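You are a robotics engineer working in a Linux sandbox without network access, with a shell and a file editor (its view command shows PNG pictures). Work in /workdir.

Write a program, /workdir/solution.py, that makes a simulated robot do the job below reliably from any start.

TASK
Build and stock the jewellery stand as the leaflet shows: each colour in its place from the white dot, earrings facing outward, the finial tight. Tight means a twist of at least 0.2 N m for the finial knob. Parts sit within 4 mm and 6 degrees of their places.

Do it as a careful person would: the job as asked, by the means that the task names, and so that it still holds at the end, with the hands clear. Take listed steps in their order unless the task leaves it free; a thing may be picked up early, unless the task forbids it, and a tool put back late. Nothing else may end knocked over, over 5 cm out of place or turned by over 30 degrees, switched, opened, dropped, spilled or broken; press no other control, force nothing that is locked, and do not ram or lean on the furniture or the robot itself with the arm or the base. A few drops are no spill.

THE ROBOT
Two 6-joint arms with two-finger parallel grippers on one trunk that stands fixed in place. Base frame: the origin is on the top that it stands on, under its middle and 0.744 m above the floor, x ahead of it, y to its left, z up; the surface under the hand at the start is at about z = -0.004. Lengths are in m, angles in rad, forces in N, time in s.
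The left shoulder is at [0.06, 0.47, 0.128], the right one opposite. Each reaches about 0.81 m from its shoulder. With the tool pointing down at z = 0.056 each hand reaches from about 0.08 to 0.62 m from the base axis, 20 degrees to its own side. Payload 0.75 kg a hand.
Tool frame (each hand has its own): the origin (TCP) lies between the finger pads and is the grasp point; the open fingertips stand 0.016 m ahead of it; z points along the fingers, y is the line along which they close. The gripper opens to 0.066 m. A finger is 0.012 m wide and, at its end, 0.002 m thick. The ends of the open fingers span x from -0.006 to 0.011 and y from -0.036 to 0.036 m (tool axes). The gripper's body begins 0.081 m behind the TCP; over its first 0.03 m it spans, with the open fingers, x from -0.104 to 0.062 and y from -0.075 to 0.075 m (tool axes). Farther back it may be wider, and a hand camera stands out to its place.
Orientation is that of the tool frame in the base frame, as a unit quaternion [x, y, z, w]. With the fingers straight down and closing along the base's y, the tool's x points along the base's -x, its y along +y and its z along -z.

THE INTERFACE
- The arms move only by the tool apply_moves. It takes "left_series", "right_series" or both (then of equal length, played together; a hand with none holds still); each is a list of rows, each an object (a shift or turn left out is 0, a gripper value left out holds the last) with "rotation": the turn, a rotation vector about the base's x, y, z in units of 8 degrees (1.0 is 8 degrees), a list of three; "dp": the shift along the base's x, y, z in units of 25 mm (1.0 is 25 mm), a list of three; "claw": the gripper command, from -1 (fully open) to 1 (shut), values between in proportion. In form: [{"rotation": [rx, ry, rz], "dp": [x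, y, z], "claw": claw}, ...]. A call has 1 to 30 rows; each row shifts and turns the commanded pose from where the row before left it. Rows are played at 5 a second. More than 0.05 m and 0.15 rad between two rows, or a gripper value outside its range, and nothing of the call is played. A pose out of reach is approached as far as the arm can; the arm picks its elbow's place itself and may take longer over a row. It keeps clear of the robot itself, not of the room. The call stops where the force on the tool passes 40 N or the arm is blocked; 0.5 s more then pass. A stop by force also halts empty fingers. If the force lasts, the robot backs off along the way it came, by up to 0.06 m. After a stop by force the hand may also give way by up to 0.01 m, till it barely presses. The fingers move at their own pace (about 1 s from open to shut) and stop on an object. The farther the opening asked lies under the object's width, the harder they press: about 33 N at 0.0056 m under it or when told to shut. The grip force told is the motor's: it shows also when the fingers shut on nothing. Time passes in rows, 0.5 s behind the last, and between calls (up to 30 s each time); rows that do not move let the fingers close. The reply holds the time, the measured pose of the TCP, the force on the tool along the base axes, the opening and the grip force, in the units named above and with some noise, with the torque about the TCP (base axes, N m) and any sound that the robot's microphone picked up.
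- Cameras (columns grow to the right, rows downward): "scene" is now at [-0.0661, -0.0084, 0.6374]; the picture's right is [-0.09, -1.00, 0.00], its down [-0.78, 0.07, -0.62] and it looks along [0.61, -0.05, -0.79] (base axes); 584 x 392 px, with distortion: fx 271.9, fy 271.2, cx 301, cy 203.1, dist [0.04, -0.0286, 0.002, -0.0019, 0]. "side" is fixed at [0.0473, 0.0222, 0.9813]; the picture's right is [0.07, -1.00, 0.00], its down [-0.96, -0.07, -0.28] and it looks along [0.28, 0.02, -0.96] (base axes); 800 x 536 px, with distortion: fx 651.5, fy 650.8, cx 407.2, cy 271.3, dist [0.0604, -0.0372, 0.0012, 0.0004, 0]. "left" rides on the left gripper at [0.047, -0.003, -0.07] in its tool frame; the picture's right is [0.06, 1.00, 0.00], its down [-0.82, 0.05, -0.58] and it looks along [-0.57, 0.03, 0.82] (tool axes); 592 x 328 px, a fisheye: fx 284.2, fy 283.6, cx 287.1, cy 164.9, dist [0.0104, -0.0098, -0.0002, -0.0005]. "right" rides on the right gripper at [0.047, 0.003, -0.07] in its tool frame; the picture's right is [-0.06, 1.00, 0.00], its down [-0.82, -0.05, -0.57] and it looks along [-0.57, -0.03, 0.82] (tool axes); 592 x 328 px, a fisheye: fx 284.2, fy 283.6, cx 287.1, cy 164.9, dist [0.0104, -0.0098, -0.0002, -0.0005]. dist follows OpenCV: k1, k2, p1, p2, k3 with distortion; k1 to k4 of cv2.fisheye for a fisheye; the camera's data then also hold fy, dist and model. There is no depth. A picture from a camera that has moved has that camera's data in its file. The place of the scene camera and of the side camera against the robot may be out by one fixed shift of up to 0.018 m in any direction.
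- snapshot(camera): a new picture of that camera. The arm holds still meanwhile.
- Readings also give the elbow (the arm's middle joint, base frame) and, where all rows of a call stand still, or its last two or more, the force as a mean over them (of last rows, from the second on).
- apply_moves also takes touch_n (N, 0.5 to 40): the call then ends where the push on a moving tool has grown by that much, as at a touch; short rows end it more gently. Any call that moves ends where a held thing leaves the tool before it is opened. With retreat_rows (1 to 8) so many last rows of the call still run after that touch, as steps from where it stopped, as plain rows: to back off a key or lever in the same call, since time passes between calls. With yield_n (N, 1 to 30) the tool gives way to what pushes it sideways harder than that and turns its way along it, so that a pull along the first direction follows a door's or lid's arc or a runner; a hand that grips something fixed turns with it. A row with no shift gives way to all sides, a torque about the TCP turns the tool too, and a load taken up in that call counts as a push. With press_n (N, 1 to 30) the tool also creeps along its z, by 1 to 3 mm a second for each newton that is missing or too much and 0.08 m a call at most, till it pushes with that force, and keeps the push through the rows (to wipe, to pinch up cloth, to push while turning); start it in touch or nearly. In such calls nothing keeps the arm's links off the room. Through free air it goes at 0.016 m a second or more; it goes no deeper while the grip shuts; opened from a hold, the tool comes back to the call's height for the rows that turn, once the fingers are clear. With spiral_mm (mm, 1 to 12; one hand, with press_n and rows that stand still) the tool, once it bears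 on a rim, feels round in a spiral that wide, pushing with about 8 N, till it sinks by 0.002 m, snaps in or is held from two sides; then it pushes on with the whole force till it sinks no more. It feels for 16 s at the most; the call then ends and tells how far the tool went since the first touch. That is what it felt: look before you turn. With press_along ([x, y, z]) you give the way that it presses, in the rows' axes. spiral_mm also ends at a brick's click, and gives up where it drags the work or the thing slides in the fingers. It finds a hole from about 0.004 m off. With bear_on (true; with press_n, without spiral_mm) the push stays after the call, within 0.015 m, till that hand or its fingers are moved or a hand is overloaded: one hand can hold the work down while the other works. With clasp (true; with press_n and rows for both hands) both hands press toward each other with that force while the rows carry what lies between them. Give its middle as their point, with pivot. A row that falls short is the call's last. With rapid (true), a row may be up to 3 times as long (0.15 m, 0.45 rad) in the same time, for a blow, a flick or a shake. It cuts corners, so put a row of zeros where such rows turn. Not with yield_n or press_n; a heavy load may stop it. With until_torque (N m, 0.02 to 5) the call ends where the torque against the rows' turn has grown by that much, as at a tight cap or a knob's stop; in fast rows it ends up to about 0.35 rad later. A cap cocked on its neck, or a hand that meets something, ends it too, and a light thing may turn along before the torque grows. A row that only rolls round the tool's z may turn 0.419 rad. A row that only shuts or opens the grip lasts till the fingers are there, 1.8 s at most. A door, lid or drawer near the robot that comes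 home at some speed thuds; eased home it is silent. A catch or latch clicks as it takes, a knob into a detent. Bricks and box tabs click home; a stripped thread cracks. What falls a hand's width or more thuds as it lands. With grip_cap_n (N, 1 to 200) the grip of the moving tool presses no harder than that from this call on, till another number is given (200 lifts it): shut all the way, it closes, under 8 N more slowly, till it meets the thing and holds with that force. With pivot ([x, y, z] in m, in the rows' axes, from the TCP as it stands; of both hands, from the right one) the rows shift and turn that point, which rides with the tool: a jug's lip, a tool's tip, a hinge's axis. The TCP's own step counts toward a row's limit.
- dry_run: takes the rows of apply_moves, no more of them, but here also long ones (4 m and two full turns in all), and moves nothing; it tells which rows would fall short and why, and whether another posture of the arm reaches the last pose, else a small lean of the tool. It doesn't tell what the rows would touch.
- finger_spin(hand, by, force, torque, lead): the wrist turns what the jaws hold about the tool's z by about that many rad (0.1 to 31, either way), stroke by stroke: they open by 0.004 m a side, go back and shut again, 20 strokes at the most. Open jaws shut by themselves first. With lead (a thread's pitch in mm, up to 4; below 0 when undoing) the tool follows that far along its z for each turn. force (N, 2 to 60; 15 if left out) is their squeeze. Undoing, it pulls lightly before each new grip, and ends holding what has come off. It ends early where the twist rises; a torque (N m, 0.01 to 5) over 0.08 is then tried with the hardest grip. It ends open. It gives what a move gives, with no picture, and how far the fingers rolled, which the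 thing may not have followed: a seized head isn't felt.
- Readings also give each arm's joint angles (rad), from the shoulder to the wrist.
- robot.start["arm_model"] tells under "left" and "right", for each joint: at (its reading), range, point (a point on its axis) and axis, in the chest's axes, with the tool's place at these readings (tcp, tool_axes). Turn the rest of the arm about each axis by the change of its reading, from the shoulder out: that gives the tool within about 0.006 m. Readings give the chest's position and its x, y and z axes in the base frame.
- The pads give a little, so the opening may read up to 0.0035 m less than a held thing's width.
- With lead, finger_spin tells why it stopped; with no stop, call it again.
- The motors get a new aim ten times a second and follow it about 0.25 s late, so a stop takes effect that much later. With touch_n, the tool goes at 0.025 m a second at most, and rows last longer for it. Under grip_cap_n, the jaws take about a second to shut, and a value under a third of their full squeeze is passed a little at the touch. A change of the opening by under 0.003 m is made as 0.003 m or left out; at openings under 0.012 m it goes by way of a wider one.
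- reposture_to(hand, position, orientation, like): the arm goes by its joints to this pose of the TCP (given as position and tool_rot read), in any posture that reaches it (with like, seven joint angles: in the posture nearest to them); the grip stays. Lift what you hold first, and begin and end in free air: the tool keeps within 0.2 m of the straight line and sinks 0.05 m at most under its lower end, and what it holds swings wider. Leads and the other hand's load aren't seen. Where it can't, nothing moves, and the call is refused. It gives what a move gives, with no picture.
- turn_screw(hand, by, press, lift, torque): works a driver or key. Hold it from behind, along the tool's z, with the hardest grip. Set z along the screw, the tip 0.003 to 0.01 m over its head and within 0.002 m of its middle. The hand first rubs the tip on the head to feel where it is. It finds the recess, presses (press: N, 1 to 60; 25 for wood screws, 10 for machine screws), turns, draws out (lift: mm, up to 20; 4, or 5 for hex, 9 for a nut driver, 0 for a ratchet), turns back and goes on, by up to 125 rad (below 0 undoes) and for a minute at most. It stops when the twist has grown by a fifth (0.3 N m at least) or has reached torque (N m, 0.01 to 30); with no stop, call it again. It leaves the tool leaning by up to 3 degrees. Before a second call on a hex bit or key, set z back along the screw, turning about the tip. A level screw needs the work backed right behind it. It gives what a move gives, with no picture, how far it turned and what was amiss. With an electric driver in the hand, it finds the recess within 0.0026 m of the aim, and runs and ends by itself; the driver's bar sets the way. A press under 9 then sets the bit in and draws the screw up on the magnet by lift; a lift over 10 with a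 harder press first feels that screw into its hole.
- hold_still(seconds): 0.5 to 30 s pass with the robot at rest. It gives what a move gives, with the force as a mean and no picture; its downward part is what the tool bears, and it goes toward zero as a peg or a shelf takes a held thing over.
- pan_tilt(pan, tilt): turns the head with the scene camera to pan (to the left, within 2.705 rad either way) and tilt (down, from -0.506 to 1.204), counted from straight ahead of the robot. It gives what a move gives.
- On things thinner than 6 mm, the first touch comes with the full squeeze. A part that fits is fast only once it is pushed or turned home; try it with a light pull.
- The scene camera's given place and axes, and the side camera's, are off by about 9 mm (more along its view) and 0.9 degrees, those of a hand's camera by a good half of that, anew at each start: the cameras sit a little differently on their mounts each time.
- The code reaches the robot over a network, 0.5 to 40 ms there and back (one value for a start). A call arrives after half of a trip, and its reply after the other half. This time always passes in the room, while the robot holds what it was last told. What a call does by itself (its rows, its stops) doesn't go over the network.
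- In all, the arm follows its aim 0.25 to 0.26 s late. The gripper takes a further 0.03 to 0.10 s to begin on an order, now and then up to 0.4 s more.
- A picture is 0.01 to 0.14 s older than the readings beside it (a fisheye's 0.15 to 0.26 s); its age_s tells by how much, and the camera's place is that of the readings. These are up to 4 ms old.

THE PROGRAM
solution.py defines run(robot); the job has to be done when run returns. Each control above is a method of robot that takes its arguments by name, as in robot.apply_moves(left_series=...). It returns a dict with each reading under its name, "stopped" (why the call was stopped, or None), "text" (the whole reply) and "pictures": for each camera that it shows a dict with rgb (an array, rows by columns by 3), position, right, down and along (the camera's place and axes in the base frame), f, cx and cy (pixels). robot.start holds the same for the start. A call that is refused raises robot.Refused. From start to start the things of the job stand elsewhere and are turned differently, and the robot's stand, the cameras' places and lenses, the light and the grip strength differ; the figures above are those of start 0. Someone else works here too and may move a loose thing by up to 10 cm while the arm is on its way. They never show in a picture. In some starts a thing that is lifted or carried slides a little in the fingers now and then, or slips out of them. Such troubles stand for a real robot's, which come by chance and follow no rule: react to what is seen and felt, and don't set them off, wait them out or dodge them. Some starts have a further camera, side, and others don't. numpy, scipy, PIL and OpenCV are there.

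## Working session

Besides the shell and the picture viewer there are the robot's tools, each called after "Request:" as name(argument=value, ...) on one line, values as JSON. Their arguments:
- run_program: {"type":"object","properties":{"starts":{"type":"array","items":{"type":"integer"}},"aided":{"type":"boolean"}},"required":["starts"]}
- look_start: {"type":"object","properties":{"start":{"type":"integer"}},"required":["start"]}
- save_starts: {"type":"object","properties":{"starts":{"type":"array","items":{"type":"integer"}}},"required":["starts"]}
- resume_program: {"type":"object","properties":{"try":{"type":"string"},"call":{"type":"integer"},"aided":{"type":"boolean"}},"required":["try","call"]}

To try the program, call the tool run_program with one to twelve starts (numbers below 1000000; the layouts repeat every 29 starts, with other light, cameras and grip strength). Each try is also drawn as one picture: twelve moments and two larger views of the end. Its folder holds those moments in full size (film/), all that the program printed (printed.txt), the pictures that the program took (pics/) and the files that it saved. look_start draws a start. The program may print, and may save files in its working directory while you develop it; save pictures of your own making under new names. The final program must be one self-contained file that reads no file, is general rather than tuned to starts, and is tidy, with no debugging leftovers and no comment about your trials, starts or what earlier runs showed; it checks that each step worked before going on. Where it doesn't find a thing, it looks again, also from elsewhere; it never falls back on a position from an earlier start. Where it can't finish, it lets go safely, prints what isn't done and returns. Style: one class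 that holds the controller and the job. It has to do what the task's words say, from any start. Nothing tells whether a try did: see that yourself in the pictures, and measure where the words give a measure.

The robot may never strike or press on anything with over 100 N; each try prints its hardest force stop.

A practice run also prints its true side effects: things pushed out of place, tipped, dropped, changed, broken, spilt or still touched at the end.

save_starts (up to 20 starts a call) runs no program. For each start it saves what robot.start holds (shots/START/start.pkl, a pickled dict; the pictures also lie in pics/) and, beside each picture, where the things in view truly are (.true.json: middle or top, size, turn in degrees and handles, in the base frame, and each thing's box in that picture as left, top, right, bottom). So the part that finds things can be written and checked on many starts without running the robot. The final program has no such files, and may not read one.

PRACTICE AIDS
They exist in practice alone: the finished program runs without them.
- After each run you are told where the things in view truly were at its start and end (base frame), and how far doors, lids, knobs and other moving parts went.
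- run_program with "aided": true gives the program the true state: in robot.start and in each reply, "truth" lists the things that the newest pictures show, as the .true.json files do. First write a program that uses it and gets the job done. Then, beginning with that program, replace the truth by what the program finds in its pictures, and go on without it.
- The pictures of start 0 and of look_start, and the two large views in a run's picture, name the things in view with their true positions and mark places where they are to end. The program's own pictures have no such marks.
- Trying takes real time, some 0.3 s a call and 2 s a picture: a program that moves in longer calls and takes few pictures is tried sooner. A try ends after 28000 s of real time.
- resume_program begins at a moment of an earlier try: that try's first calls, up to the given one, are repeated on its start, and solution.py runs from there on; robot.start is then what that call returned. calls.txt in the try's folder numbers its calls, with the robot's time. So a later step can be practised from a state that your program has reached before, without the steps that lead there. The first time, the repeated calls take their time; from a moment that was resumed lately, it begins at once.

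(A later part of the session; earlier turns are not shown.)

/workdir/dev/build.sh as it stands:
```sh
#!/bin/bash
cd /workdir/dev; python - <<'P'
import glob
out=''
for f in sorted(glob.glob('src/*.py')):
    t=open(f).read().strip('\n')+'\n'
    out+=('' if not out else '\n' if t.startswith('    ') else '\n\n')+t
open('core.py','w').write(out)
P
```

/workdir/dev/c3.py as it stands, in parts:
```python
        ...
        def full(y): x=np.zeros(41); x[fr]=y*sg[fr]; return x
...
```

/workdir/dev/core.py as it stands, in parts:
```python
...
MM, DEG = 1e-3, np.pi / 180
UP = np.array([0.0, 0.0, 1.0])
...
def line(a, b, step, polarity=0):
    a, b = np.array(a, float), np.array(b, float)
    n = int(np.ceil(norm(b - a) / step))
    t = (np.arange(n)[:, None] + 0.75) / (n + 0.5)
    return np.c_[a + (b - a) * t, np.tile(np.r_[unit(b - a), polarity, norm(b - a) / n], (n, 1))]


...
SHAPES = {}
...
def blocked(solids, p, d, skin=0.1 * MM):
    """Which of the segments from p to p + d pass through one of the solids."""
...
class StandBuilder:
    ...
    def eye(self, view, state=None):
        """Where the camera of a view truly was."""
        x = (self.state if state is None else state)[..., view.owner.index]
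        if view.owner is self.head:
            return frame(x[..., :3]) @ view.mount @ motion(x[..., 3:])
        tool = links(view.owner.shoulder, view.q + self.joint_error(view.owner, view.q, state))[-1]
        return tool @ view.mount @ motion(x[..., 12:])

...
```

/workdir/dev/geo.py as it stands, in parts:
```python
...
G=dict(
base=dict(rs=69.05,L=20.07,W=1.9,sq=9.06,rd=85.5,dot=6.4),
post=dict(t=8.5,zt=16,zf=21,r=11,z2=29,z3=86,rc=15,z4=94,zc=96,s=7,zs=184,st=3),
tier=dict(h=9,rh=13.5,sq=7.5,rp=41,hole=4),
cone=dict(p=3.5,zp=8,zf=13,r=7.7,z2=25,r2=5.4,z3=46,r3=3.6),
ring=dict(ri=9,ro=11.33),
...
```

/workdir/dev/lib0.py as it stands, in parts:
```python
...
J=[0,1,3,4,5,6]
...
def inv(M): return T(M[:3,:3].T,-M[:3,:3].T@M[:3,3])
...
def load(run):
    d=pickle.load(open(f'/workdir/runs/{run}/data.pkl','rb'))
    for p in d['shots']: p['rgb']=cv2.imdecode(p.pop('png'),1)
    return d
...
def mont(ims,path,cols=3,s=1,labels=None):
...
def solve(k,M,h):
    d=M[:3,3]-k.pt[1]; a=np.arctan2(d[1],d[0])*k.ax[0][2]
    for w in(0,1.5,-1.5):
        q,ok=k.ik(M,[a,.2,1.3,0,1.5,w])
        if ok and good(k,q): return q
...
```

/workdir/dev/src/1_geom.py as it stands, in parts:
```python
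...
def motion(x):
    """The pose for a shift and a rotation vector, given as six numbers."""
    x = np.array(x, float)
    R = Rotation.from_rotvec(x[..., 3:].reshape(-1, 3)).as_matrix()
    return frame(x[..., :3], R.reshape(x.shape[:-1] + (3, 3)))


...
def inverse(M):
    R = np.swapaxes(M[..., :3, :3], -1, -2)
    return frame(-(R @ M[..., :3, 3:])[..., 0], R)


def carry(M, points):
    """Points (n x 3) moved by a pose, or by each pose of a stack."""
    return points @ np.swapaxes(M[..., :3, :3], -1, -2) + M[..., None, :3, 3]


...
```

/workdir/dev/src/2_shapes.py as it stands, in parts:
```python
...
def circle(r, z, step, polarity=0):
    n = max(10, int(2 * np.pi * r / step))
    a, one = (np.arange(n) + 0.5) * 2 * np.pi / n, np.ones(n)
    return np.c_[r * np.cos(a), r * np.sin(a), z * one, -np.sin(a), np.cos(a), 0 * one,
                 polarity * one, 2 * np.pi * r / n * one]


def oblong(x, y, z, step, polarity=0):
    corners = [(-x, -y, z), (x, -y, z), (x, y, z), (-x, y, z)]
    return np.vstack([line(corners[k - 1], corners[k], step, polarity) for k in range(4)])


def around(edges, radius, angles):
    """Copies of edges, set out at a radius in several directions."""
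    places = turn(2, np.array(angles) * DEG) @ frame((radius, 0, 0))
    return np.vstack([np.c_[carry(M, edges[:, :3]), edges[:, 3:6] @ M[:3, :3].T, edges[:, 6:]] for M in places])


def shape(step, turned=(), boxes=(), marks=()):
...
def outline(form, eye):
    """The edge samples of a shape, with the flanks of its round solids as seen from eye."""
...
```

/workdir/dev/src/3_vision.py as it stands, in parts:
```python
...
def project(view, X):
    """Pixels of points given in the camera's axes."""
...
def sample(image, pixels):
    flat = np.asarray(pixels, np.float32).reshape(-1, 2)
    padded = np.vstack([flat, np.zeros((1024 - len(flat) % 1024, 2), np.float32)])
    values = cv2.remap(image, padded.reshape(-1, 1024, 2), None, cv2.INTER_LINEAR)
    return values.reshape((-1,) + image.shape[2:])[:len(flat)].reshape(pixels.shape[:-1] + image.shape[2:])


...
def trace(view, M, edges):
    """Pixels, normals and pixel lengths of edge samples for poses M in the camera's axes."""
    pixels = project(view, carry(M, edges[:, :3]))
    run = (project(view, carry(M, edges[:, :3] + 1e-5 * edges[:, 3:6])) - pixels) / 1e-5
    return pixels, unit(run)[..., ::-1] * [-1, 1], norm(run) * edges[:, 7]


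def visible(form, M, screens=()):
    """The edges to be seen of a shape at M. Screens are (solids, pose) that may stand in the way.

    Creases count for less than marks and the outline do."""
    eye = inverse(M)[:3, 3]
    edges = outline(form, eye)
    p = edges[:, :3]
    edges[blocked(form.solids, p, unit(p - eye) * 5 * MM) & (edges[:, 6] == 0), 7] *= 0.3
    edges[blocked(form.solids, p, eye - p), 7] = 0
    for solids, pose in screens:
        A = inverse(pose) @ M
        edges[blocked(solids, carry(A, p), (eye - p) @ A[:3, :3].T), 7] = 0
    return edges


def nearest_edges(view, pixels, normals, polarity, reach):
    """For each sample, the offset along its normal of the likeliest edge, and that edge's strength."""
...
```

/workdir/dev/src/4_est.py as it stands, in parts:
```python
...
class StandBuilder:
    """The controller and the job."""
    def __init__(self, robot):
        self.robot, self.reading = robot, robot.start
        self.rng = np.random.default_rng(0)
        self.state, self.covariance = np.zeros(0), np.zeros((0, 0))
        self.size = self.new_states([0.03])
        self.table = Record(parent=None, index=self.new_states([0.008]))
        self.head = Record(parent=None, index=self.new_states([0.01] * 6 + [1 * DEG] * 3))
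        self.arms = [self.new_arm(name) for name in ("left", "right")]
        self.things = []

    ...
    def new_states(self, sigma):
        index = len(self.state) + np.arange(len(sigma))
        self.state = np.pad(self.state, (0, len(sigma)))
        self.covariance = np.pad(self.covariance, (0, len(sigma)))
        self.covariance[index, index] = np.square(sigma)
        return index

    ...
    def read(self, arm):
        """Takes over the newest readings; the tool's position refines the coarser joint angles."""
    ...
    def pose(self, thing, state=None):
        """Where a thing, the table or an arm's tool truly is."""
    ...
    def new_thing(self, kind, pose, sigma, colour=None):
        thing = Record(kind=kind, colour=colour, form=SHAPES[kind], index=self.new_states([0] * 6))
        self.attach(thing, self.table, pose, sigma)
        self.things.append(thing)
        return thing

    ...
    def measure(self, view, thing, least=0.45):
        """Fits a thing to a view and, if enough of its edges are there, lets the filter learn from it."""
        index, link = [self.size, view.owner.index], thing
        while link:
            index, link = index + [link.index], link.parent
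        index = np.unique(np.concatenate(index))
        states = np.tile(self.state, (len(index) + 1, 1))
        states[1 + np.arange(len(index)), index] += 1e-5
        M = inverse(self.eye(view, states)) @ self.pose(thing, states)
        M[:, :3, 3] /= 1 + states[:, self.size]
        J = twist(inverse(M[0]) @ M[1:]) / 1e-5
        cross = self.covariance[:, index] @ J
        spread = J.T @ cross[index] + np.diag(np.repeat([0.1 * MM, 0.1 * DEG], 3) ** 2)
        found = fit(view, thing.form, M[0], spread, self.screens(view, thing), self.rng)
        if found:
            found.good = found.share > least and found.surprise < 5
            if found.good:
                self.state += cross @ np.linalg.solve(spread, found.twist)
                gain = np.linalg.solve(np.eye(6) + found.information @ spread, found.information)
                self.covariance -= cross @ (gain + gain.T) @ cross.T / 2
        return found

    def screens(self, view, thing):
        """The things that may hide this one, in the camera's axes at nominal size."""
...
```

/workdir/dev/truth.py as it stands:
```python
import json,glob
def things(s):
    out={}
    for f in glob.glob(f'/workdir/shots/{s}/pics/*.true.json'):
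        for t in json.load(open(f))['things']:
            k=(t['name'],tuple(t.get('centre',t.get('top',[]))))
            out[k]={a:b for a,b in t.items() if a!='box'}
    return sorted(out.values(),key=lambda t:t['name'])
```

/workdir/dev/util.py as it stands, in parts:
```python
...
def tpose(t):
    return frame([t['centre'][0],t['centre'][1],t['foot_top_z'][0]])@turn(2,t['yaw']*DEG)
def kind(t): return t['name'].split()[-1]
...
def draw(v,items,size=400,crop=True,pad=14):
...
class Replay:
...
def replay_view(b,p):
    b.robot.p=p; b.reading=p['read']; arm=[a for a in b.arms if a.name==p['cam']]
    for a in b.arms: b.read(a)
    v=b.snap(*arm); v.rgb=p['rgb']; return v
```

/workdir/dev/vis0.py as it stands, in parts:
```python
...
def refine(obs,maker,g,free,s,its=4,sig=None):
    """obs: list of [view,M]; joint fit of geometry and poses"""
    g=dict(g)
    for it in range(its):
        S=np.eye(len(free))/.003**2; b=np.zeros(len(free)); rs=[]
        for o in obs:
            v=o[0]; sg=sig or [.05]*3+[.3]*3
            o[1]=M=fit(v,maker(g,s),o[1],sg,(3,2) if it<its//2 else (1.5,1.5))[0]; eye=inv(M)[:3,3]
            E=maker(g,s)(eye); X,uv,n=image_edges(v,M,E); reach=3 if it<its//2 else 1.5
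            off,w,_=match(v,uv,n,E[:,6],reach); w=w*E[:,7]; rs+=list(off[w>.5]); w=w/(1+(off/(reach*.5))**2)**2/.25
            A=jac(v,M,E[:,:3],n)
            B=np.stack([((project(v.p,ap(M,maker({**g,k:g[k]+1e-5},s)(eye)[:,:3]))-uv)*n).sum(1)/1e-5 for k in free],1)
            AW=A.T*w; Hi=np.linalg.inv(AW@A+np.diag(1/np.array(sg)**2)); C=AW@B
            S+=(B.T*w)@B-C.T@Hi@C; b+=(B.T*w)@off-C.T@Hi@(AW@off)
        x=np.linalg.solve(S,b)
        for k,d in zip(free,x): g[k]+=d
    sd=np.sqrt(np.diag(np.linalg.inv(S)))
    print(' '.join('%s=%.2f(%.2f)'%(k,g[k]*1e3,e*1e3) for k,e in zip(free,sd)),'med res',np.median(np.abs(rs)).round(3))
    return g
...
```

View /tmp/v/a.png

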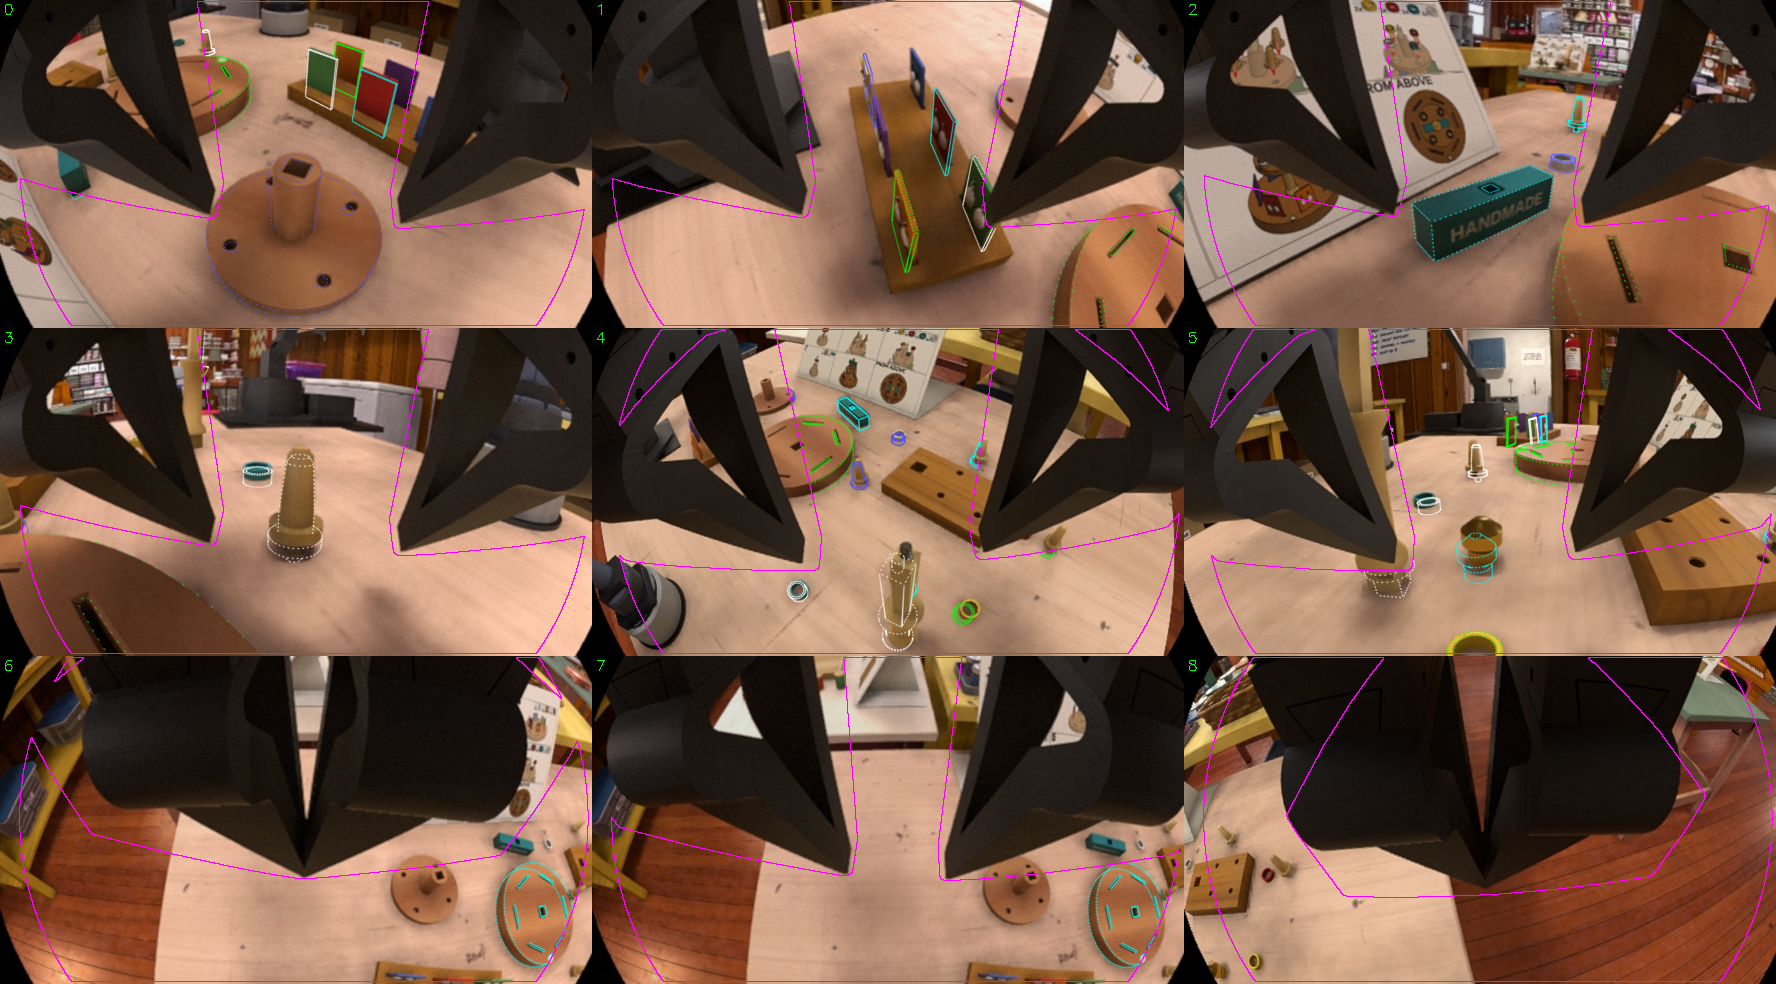

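```bash
cd /workdir/dev; cat > g2.py <<'E'
from util import *
import geo,time
from truth import things
from scipy.optimize import least_squares
out={}
for s in(0,12,26):
    d5=load('005_start%d'%s); b=StandBuilder(Replay(d5)); t=[t for t in things(s) if kind(t)=='base'][0]
    b.state[1]=t['foot_top_z'][0]
    base=b.new_thing('base',tpose(t),[3,3,.05,.02,.02,1]); P0=b.covariance.copy()
    V=[replay_view(b,p) for p in d5['shots'] if p['cam']=='left' and p['tag']!='claw']
    for rep in range(2):
        b.covariance=P0.copy(); L=[b.measure(v,base,.6) for v in V]
    a=b.arms[0]; sd=np.sqrt(np.diag(b.covariance))
    print(s,np.median([f.share for f in L if f]),b.scale*190,t['size'],b.pose(base)[:3,3]*1e3,t['centre'],t['foot_top_z'],b.state[a.index[12:]]/MM,sd[a.index[12:]]/MM,sd[0]*190)
    out[s]=[(replay_view(b,p),a.mount,a.opening) for p in d5['shots'] if p['cam']=='left' and p['tag']=='claw']
pickle.dump(out,open('/tmp/claw.pkl','wb'))
C=out[0]
def tri(name,obs):
    def f(P): return np.concatenate([project(C[i][0],carry(inverse(C[i][1]),(P[None]*MM+[0,C[i][2]/2,0])*[1,sd,1]))[0]-[591-u,327-v] for i,sd,u,v in obs])
    r=least_squares(f,[0,2,0.]); print(name,r.x,r.fun)
tri('near tip',[(2,1,209,214),(2,-1,400,223),(1,1,256,217),(1,-1,354,222)])
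tri('far tip',[(2,1,214,190),(2,-1,398,199),(1,1,259,192),(1,-1,354,197)])
ims=[np.clip((c[0].rgb[::-1,::-1]/255.)**.5*255,0,255).astype(np.uint8) for c in C]
mont(ims,'/tmp/v/a.png',2,1.5)
E
python g2.py
```

```text
0 0.7795572994732263 193.91777367272897 [0.192, 0.192, 0.026] [336.4   83.17  -7.67] [0.338, 0.083, 0.009] [-0.004, 0.022] [ 0.69  2.91 -0.56  8.23  2.67  2.17] [0.41 0.32 0.41 0.78 4.8  6.87] 0.20481848114625614
12 0.8042541672655074 184.4268369189595 [0.183, 0.183, 0.025] [254.42  71.28  -6.62] [0.252, 0.073, 0.011] [-0.002, 0.023] [ 0.15 -4.46  2.57  4.36  6.66 13.75] [0.44 0.31 0.44 0.7  4.81 6.85] 0.17875239866722642
26 0.7810144350828048 184.90472324483187 [0.184, 0.184, 0.025] [235.9   36.56 -13.83] [0.236, 0.038, 0.004] [-0.009, 0.016] [-1.15 -1.41 -1.84  6.33  1.8   8.58] [0.45 0.32 0.45 0.75 4.84 6.89] 0.19893249580891326
near tip [ 7.69  0.34 17.16] [ 0.28  0.9   1.37 -0.23  2.36 -0.04  1.37 -0.33]
far tip [-2.    0.59 17.18] [ 0.31  0.59  1.26  0.34  2.19 -0.41  1.26 -0.25]
```

View /tmp/v/a.png

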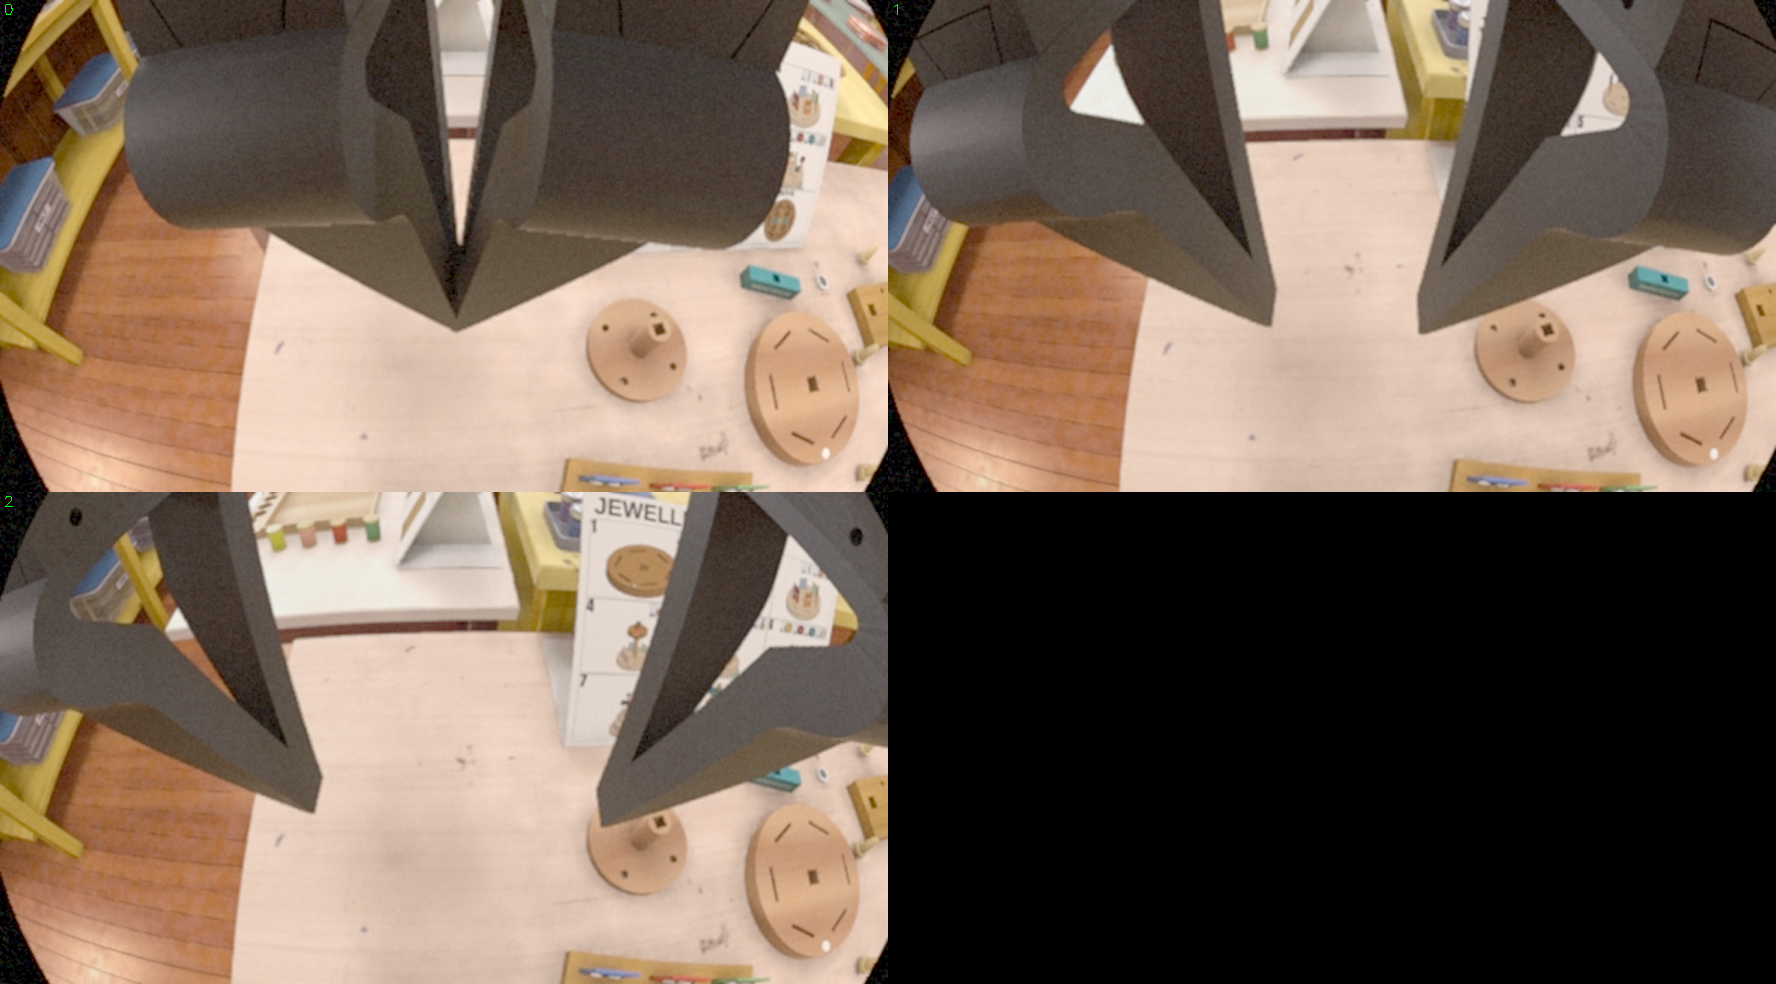

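```bash
cd /workdir/dev; cat > ba.py <<'E'
from util import *
import copy
def lens(v,g):
    v=copy.copy(v); v.centre=v.centre+[g.get('du',0),g.get('dv',0)]; v.focal=v.focal*(1+g.get('df',0)/100); return v
def bundle(sets,make,g,free,its=4,nuis=(.2,.04),reaches=(3,2,1.5,1.5,1.5,1.5,1.5,1.5),gs=3.):
    """sets: list of (builder, x0, P0, [(view, thing)]); make(kind,g)->form"""
    g=dict(g)
    for it in range(its):
        reach=reaches[it]; S=np.eye(len(free))/gs**2; rhs=np.zeros(len(free)); back=[]; res={}
        Gs=[g]+[{**g,k:g[k]+1e-4} for k in free]; forms={}
        for b,x0,P0,obs in sets:
            act=np.where(np.diag(P0)>0)[0]; n=len(act); H=np.zeros((n+len(free),)*2); r=np.zeros(n+len(free))
            H[:n,:n]=np.linalg.inv(P0[np.ix_(act,act)]); r[:n]=H[:n,:n]@(x0-b.state)[act]
            X=np.tile(b.state,(n+1,1)); X[1+np.arange(n),act]+=1e-6
            for v,t in obs:
                if t.kind not in forms: forms[t.kind]=[make(t.kind,a) for a in Gs]
                F=forms[t.kind]; t.form=F[0]
                M=inverse(b.eye(v,X))@b.pose(t,X); M[:,:3,3]/=1+X[:,:1]; w0=lens(v,g)
                E=visible(F[0],M[0],b.screens(v,t)); px,nn,L=trace(w0,M[0],E); ok=(E[:,7]>0)&(sample(v.free,px)==255)
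                if ok.sum()<10: continue
                E,px,nn,L=E[ok],px[ok],nn[ok],L[ok]; off,st=nearest_edges(v,px,nn,E[:,6],reach); eye=inverse(M[0])[:3,3]
                A=((project(w0,carry(M[1:],E[:,:3]))-px)*nn).sum(2)/1e-6
                B=np.array([((project(lens(v,a),carry(M[0],outline(f,eye)[ok,:3]))-px)*nn).sum(1)/1e-4 if len(f.edges)+2*len(f.flanks)==len(ok) else 0*off for f,a in zip(F[1:],Gs[1:])]).reshape(len(free),len(off))
                N=((project(w0,carry(M[0]@motion(np.eye(6)*1e-6),E[:,:3]))-px)*nn).sum(2)/1e-6
                w=st*L*4/np.sqrt(L.sum()+50)/(1+(off/(.5*reach))**2)**2; J=np.vstack([A,B])
                K=np.linalg.inv(N*w@N.T+np.diag(1/np.repeat([nuis[0]*MM,nuis[1]*DEG],3)**2)); C=J*w@N.T
                H+=J*w@J.T-C@K@C.T; r+=J@(w*off)-C@K@(N@(w*off)); e=off-(K@(N@(w*off)))@N
                res.setdefault(t.kind,[]).append((st*np.exp(-e*e))@L/L.sum())
            Hi=np.linalg.inv(H[:n,:n]); S+=H[n:,n:]-H[n:,:n]@Hi@H[:n,n:]; rhs+=r[n:]-H[n:,:n]@Hi@r[:n]; back.append((b,act,Hi@r[:n],Hi@H[:n,n:]))
        x=np.linalg.solve(S,rhs) if free else np.zeros(0)
        for k,d in zip(free,x): g[k]+=d
        for b,act,u,V in back: b.state[act]+=u-V@x
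    sd=np.sqrt(np.diag(np.linalg.inv(S)))
    print(' '.join('%s=%.2f(%.2f)'%(k,g[k],e) for k,e in zip(free,sd)),{k:round(float(np.mean(v)),3) for k,v in res.items()})
    return g
E
cat > g3.py <<'E'
from ba import *
import geo
from truth import things
sets=[]
for s in(0,12,26):
    d5=load('005_start%d'%s); b=StandBuilder(Replay(d5)); t=[t for t in things(s) if kind(t)=='base'][0]
    b.state[1]=t['foot_top_z'][0]; b.t=t
    base=b.new_thing('base',tpose(t),[3,3,.05,.02,.02,1]); P0=b.covariance.copy(); x0=b.state.copy()
    V=[replay_view(b,p) for p in d5['shots'] if p['cam']=='left' and p['tag']!='claw']
    for rep in range(2):
        b.covariance=P0.copy(); L=[b.measure(v,base,.6) for v in V]
    for v in V: v.grain=v.colour=None
    sets.append((b,x0,P0,[(v,base) for v in V]))
def make(k,g):
    g=Record(**g)
    return shape(6,[[(g.R0,g.z0),(95,25.7)]],marks=[around(oblong(g.W,g.L,g.zs,4.1,1),g.rs,range(0,360,60)),oblong(g.sq,g.sq,g.zq,3.2,1),around(circle(g.dot,g.zd,3,-1),g.rd,[270])])
_v=core.blocked
import ba
def make2(k,g):
    f=make(k,g); f.solids[0,4]=24*MM; return f
def rep():
    for b,*_ in sets:
        a=b.arms[0]; print('  ',round(b.scale*190-b.t['size'][0]*1e3,1),(b.pose(b.things[0])[:3,3]-tpose(b.t)[:3,3])*1e3,b.state[a.index[:12]]/DEG,b.state[a.index[12:]]/MM)
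g=dict(geo.G['base'],R0=95,z0=0,zs=25.7,zq=25.7,zd=25.7,du=0,dv=0,df=0)
g=bundle(sets,make2,g,[k for k in g if k[0]!='d' or k=='dot']); rep()
g=bundle(sets,make2,g,list(g)); rep()
E
time python g3.py
```

```text
rs=69.15(0.02) L=20.10(0.05) W=1.93(0.01) sq=9.00(0.04) rd=85.51(0.08) dot=6.40(0.05) R0=94.85(0.07) z0=2.93(0.19) zs=24.78(0.06) zq=24.60(0.10) zd=26.59(0.15) {'base': 0.826}
   1.7 [-1.38  0.52 -1.36] [ 0.16  0.28  0.41 -0.05  0.7   1.37  0.    0.03 -0.02  0.07  0.18  0.  ] [ 0.66  2.99 -1.83  6.48  2.46  3.41]
   1.4 [ 1.87 -1.97 -1.53] [-0.1   0.29  0.45 -0.75 -1.31  3.81  0.    0.02  0.02  0.14  0.12  0.  ] [-0.2  -4.27  1.29  3.14  9.41 11.52]
   1.0 [ 0.34 -1.5  -2.13] [ 0.64 -0.07  0.64 -1.84 -0.21  1.    0.    0.03  0.02  0.31  0.23  0.  ] [-1.34 -1.16 -3.29  5.41  4.66  4.8 ]
rs=69.15(0.02) L=20.10(0.05) W=1.93(0.01) sq=9.00(0.04) rd=85.51(0.08) dot=6.39(0.05) R0=94.85(0.07) z0=2.93(0.19) zs=24.77(0.06) zq=24.59(0.11) zd=26.60(0.15) du=-0.09(0.91) dv=0.47(0.88) df=-0.03(0.12) {'base': 0.826}
   1.7 [-1.38  0.53 -1.36] [ 0.16  0.28  0.42 -0.05  0.7   1.37  0.    0.03 -0.02  0.06  0.17  0.  ] [ 0.66  3.04 -1.84  4.87  2.23  3.28]
   1.4 [ 1.87 -1.98 -1.56] [-0.1   0.3   0.46 -0.75 -1.32  3.82  0.    0.02  0.02  0.14  0.11  0.  ] [-0.21 -4.23  1.31  1.53  9.2  11.38]
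   1.1 [ 0.34 -1.51 -2.16] [ 0.63 -0.06  0.64 -1.84 -0.22  1.    0.    0.03  0.02  0.3   0.23  0.  ] [-1.34 -1.13 -3.27  3.78  4.42  4.66]
real	0m8.115s
user	0m12.088s
sys	0m0.573s
```

```bash
cd /workdir/dev; python - <<'E'
import re
p='src/4_est.py'; t=open(p).read()
t=t.replace("        M[:, :3, 3] /= 1 + states[:, self.size]\n","        if thing.kind != \"fingers\":\n            M[:, :3, 3] /= 1 + states[:, self.size]\n").replace("self.new_states([0.03])","self.new_states([0.04])")
open(p,'w').write(t)
E
./build.sh
cat > geo.py <<'E'
from core import *
G=dict(
base=dict(R=98.9,R0=98.7,z0=2,H=25.7,zs=24.7,zd=26.5,rs=72,L=20.93,W=2.0,sq=9.37,rd=89,dot=6.66),
post=dict(t=8.8,zt=16,rf=16,zf=21,r=11,z2=29,z3=88,rc=15,z4=97,zc=99,s=7,zs=190,st=3),
tier=dict(R=58.5,z0=0,h=9,rh=14,sq=7.7,rp=42,hole=4,H=62),
cone=dict(p=3.5,zp=10,R=12.5,zf=15,r=8,z2=26,r2=5.6,z3=47.5,r3=3.7),
ring=dict(ri=9.2,ro=11.7),
sign=dict(sq=4,x=46,y=11),
card=dict(y=1.2,x=20),
finial=dict(r0=9,z0=8,rw=7,zw=10,R=12,z1=14,z2=21,rt=3.5,H=29))
def make(k,g):
    g=Record(**g)
    if k=='base': return shape(6,[[(g.R0,g.z0),(g.R,g.H)]],marks=[around(oblong(g.W,g.L,g.zs,4.1,1),g.rs,range(0,360,60)),oblong(g.sq,g.sq,g.zs,3.3,1),around(circle(g.dot,g.zd,3,-1),g.rd,[270])])
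    if k=='post': return shape(3.1,[[(g.rf,g.zt),(g.rf,g.zf),(g.r,g.z2),(g.r,g.z3),(g.rc,g.z4),(g.rc,g.zc)],[(g.st,g.zs),(g.st,200)]],[(g.t,g.t,0,g.zt),(g.s,g.s,g.zc,g.zs)])
    if k=='tier': return shape(4,[[(g.R,g.z0),(g.R,g.h),(g.rh,g.h),(g.rh,g.H)]],marks=[oblong(g.sq,g.sq,g.H,2.7,1),around(circle(g.hole,g.h,9,1),g.rp,range(45,360,90))])
    if k=='cone': return shape(2.1,[[(g.p,0),(g.p,g.zp),(g.R,g.zp),(g.R,g.zf),(g.r,g.zf),(g.r,g.z2),(g.r2,g.z3),(g.r3,50)]])
    if k=='ring': return shape(2.1,[[(g.ro,0),(g.ro,10)]],marks=[circle(g.ri,10,2)])
    if k=='sign': return shape(3,boxes=[(g.x,g.y,0,26)],marks=[oblong(g.sq,g.sq,26,2.3,1)])
    if k=='card': return shape(2.1,boxes=[(g.x,g.y,0,60)])
    if k=='finial': return shape(2.1,[[(g.r0,0),(g.r0,g.z0),(g.rw,g.zw),(g.R,g.z1),(g.R,g.z2),(g.rt,g.H)]])
for k in G: SHAPES.setdefault(k,make(k,G[k]))
E
python - <<'E'
p='/workdir/dev/src/3_vision.py'; t=open(p).read()
t=t.replace("""    p = edges[:, :3]
    edges[blocked(form.solids, p, unit""","""    p = edges[:, :3] + abs(edges[:, 6:7]) * UP * 1.2 * MM
    edges[blocked(form.solids, p, unit""")
open(p,'w').write(t)
E
./build.sh
cat > g3.py <<'E'
from ba import *
import geo
from truth import things
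sets=[]
class K(str):
    def __hash__(s): return hash((str(s),s.o))
for s in(0,12,26):
    d5=load('005_start%d'%s); b=StandBuilder(Replay(d5)); t=[t for t in things(s) if kind(t)=='base'][0]
    b.state[1]=t['foot_top_z'][0]; b.t=t; b.state[0]=t['size'][0]/.196-1; b.covariance[0,0]=.0015**2; b.covariance[1,1]=.0003**2
    base=b.new_thing('base',tpose(t),[.3,.3,.05,.02,.02,.3]); P0=b.covariance.copy(); x0=b.state.copy()
    V=[replay_view(b,p) for p in d5['shots'] if p['cam']=='left' and p['tag']!='claw']
    for rep in range(2):
        b.covariance=P0.copy(); L=[b.measure(v,base,.6) for v in V]
    for v in V: v.grain=v.colour=None
    obs=[(v,base) for v in V]; zero=np.full(6,b.arms[0].index[6])
    for p in [p for p in d5['shots'] if p['cam']=='left'][-5:]:
        v=replay_view(b,p); v.free[2:-2,2:-2]=255; a=copy.copy(b.arms[0]); k=K('fingers'); k.o=a.opening
        if k.o>.01: obs.append((v,Record(kind=k,parent=a,index=zero,pivot=np.eye(4),offset=np.eye(4))))
    b.screens=lambda v,t:[]
    sets.append((b,x0,P0,obs))
def make(k,g):
    if k=='base': return geo.make(k,g)
    g=Record(**g); E=[]
    for s in(-1,1):
        P=(np.array([[g.ax,g.ay,-15],[g.bx,g.by,g.bz],[g.cx,g.by,g.cz],[g.cx,g.cy,g.cz],[g.ex,g.ey,-25]])+[0,k.o*500,0])*[1,s,1]
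        E+=[line(P[i],P[i+1],1.55,s) for i in(0,1,3)]
    return shape(9,boxes=[(1,1,-200,-199)],marks=E)
def rep():
    for b,*_ in sets:
        a=b.arms[0]; print('  ',round(b.scale*196-b.t['size'][0]*1e3,1),(b.pose(b.things[0])[:3,3]-tpose(b.t)[:3,3])*1e3,b.state[a.index[:12]]/DEG,b.state[a.index[12:]]/MM)
F=dict(ax=-15,ay=1,bx=-2,by=.4,bz=16,cx=7.5,cz=16,cy=1,ex=19,ey=14)
g=dict(geo.G['base'],**F)
g=bundle([(b,x,P,o[:36]) for b,x,P,o in sets],make,g,list(geo.G['base'])); rep()
g=bundle(sets,make,g,list(F),5,reaches=(12,8,5,3,2),nuis=(.01,.01)); 
g=bundle(sets,make,g,list(g),3); rep()
mont([draw(v,[(inverse(b.eye(v))@b.pose(t),t.form.edges)],600) for b,_,_,o in sets for v,t in o[-2:]],'/tmp/v/a.png',3)
E
time python g3.py
```

```text
R=98.67(0.11) R0=98.50(0.13) z0=1.67(0.53) H=25.30(0.51) zs=24.31(0.51) zd=26.28(0.51) rs=71.82(0.08) L=20.88(0.06) W=2.01(0.02) sq=9.34(0.04) rd=88.80(0.13) dot=6.64(0.06) {'base': 0.823}
   0.2 [-0.32  0.31 -0.02] [ 0.26  0.46  0.28 -0.06  0.68  1.4   0.    0.01 -0.02 -0.04  0.27  0.  ] [ 0.69  3.08 -1.52  7.02  2.41  3.47]
   -0.1 [ 0.46 -0.75  0.06] [-0.2  -0.08  0.64 -0.75 -1.26  3.75  0.    0.06  0.04  0.38  0.04  0.  ] [-0.32 -4.54  1.17  1.88  9.52 11.54]
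   -0.2 [ 0.2  -0.41 -0.03] [ 0.66 -0.3   0.76 -1.83 -0.14  0.99  0.    0.05  0.02  0.37  0.11  0.  ] [-1.43 -1.03 -3.88  5.    4.9   4.87]
ax=-14.49(1.62) ay=1.06(0.64) bx=-0.60(0.89) by=-0.95(0.37) bz=12.39(1.08) cx=10.86(0.62) cz=14.05(1.28) cy=-4.91(1.80) ex=19.14(0.49) ey=19.03(1.63) {'base': 0.812, 'fingers': 0.083, 'fingers': 0.074, 'fingers': 0.071, 'fingers': 0.046}
R=98.68(0.11) R0=98.50(0.13) z0=1.57(0.52) H=25.22(0.51) zs=24.25(0.50) zd=26.23(0.51) rs=71.82(0.08) L=20.89(0.06) W=2.01(0.02) sq=9.35(0.04) rd=88.81(0.13) dot=6.63(0.06) ax=-14.68(1.73) ay=1.22(0.67) bx=-0.56(1.04) by=-0.98(0.43) bz=11.86(1.27) cx=10.89(0.75) cz=13.54(1.44) cy=-4.82(2.15) ex=18.85(0.62) ey=20.17(2.09) {'base': 0.824, 'fingers': 0.076, 'fingers': 0.076, 'fingers': 0.08, 'fingers': 0.048}
   0.3 [-0.33  0.33 -0.  ] [ 0.26  0.48  0.29 -0.06  0.68  1.48  0.    0.01 -0.02 -0.05  0.26  0.  ] [ 0.53  3.13 -1.63  7.06  3.5   2.39]
   -0.1 [ 0.47 -0.77  0.03] [-0.2  -0.1   0.63 -0.75 -1.26  4.25  0.    0.06  0.05  0.41  0.08  0.  ] [-0.71 -4.6   1.39  1.98 14.37  4.41]
   -0.2 [ 0.21 -0.42 -0.02] [ 0.66 -0.31  0.77 -1.83 -0.15  0.9   0.    0.05  0.02  0.38  0.12  0.  ] [-1.31 -1.03 -3.86  5.08  3.88  6.11]
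real	0m10.453s
user	0m16.562s
sys	0m0.597s
```

View /tmp/v/a.png

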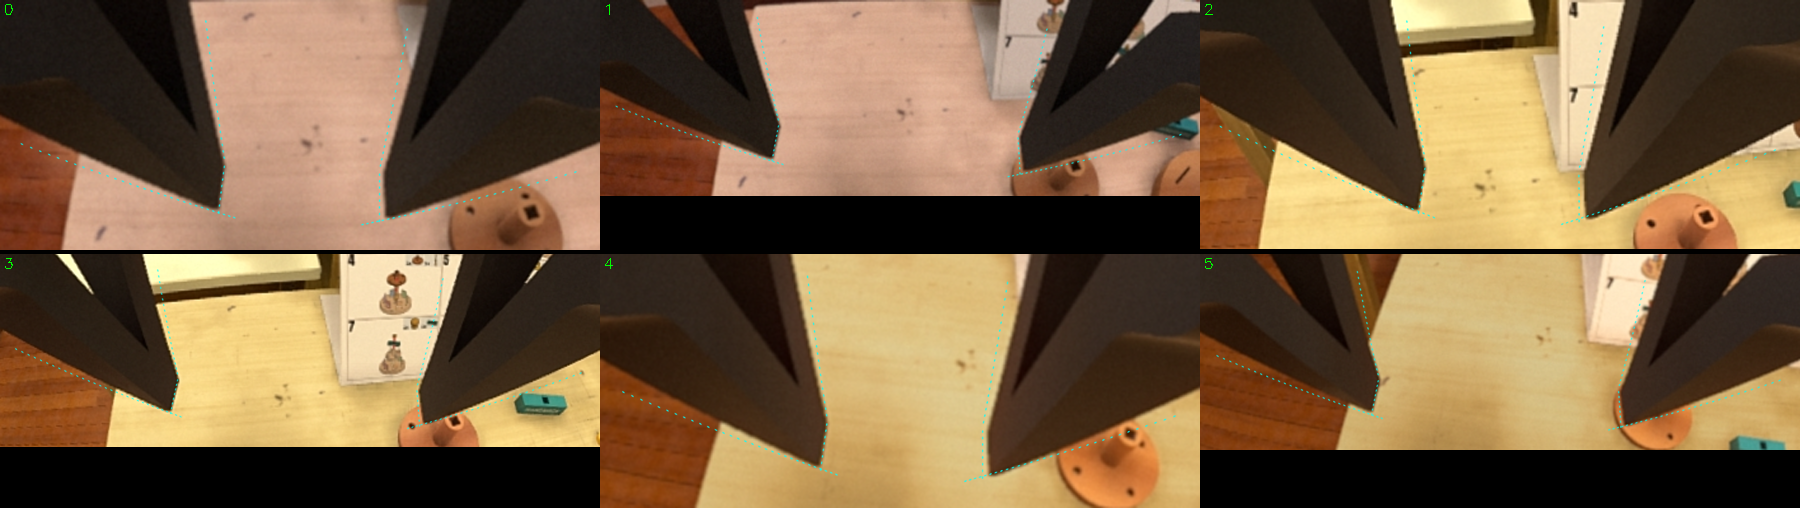

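```bash
cd /workdir/dev; sed -i 's/1.55,s)/1.55,-s)/; s/F=dict(ax=-15,ay=1,.*/F=dict(ax=-15,ay=2,bx=-2,by=.4,bz=16,cx=7.5,cz=16,cy=.5,ex=16,ey=14)/' g3.py; python g3.py | tail -5
```

```text
ax=-9.98(0.52) ay=2.55(0.23) bx=-0.24(0.29) by=0.09(0.15) bz=12.67(0.53) cx=8.14(0.32) cz=11.30(0.57) cy=8.82(0.61) ex=19.69(0.30) ey=9.00(0.88) {'base': 0.808, 'fingers': 0.8, 'fingers': 0.467, 'fingers': 0.36, 'fingers': 0.438}
R=98.68(0.11) R0=98.50(0.13) z0=1.49(0.52) H=25.14(0.51) zs=24.17(0.50) zd=26.16(0.51) rs=71.82(0.08) L=20.88(0.06) W=2.01(0.02) sq=9.34(0.04) rd=88.81(0.13) dot=6.64(0.06) ax=-10.10(0.68) ay=2.57(0.30) bx=0.41(0.40) by=-0.35(0.21) bz=11.93(0.74) cx=9.20(0.47) cz=10.68(0.77) cy=5.92(0.98) ex=18.10(0.44) ey=15.11(1.19) {'base': 0.823, 'fingers': 0.844, 'fingers': 0.554, 'fingers': 0.441, 'fingers': 0.377}
   0.4 [-0.33  0.34  0.02] [ 0.25  0.5   0.33 -0.06  0.67  1.05  0.    0.01 -0.03 -0.12  0.21  0.  ] [ 1.37  3.25 -2.02  6.98 -2.42  8.35]
   -0.1 [ 0.46 -0.77  0.02] [-0.19 -0.11  0.6  -0.75 -1.25  2.13  0.    0.06  0.05  0.46  0.12  0.  ] [ 1.02 -4.81  1.59  1.38 -6.57 35.05]
   -0.3 [ 0.23 -0.46 -0.02] [ 0.66 -0.34  0.77 -1.83 -0.16 -0.06  0.    0.05  0.02  0.41  0.16  0.  ] [-0.46 -0.95 -3.59  5.68 -5.86 20.06]
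```

View /tmp/v/a.png

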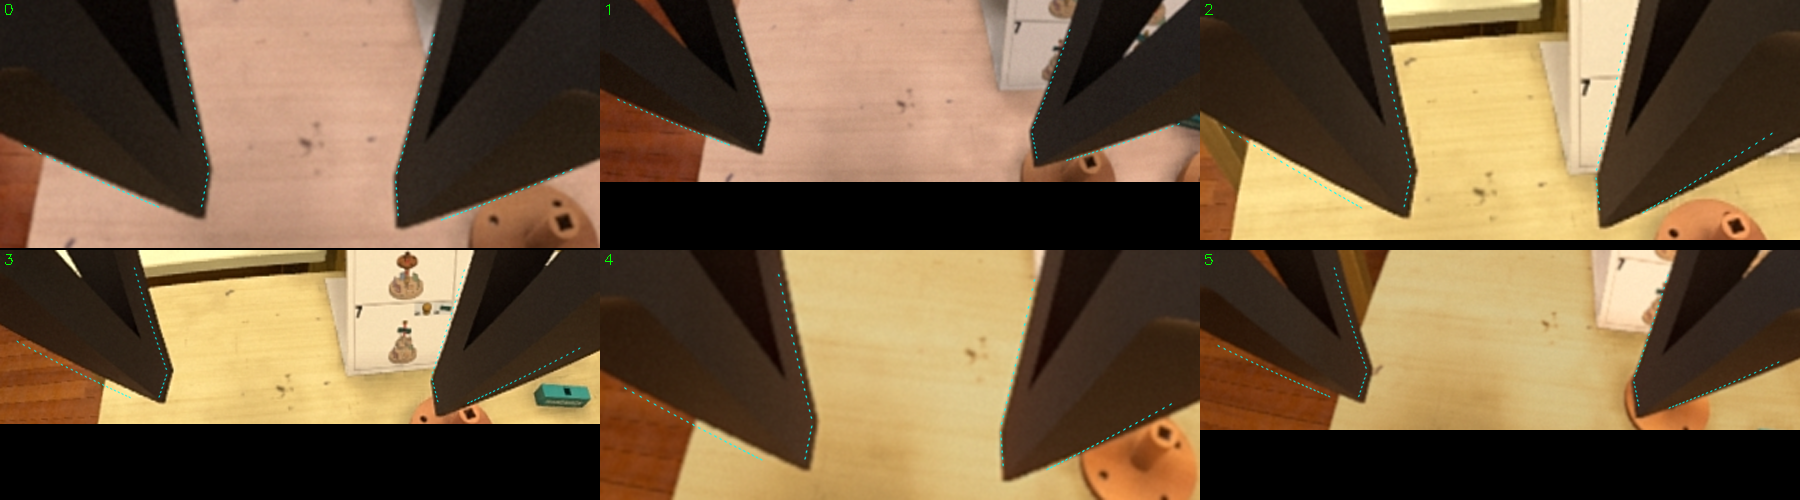

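```bash
cd /workdir/dev; python - <<'E'
t=open('g3.py').read()
t=t.replace("P0=b.covariance.copy(); x0=b.state.copy()","fi=b.new_states([.003]*3+[.03]*3); P0=b.covariance.copy(); x0=b.state.copy()").replace("zero=np.full(6,b.arms[0].index[6])","zero=fi")
t=t.replace("[g.cx,g.cy,g.cz]","[g.cx,g.by,g.cz]").replace("cy=.5,","")
t=t.replace("list(F),5,reaches=(12,8,5,3,2)","list(F),9,reaches=(14,12,10,8,5,4,3,2,2)").replace("b.state[a.index[:12]]/DEG,","b.state[-6:]*1e3,")
open('g3.py','w').write(t)
E
python g3.py | tail -5
```

```text
ax=-8.27(1.31) ay=2.55(0.22) bx=1.19(1.20) by=-0.07(0.10) bz=11.34(1.36) cx=11.62(1.19) cz=11.42(1.36) ex=17.84(1.27) ey=19.17(0.91) {'base': 0.812, 'fingers': 0.892, 'fingers': 0.932, 'fingers': 0.819, 'fingers': 0.96}
R=98.68(0.11) R0=98.49(0.13) z0=1.59(0.53) H=25.24(0.51) zs=24.27(0.50) zd=26.24(0.51) rs=71.82(0.08) L=20.88(0.06) W=2.01(0.02) sq=9.35(0.04) rd=88.81(0.13) dot=6.64(0.06) ax=-8.14(1.32) ay=2.50(0.23) bx=1.29(1.20) by=-0.11(0.12) bz=11.09(1.37) cx=11.70(1.20) cz=11.12(1.38) ex=18.25(1.30) ey=17.91(1.24) {'base': 0.824, 'fingers': 0.905, 'fingers': 0.942, 'fingers': 0.942, 'fingers': 0.956}
   0.3 [-0.33  0.32 -0.02] [-1.62 -0.37  2.06  1.01 -1.11 -5.62] [ 0.7   3.09 -1.55  7.06  2.17  3.84]
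   -0.1 [ 0.47 -0.77  0.05] [ 1.13 -0.72 -1.39 -0.08  0.4   3.67] [-0.34 -4.55  1.24  1.94  9.71 11.28]
   -0.2 [ 0.21 -0.42 -0.03] [ 0.77 -0.79 -1.08 -0.37  0.87  2.83] [-1.45 -1.04 -3.81  5.1   5.05  4.7 ]
```

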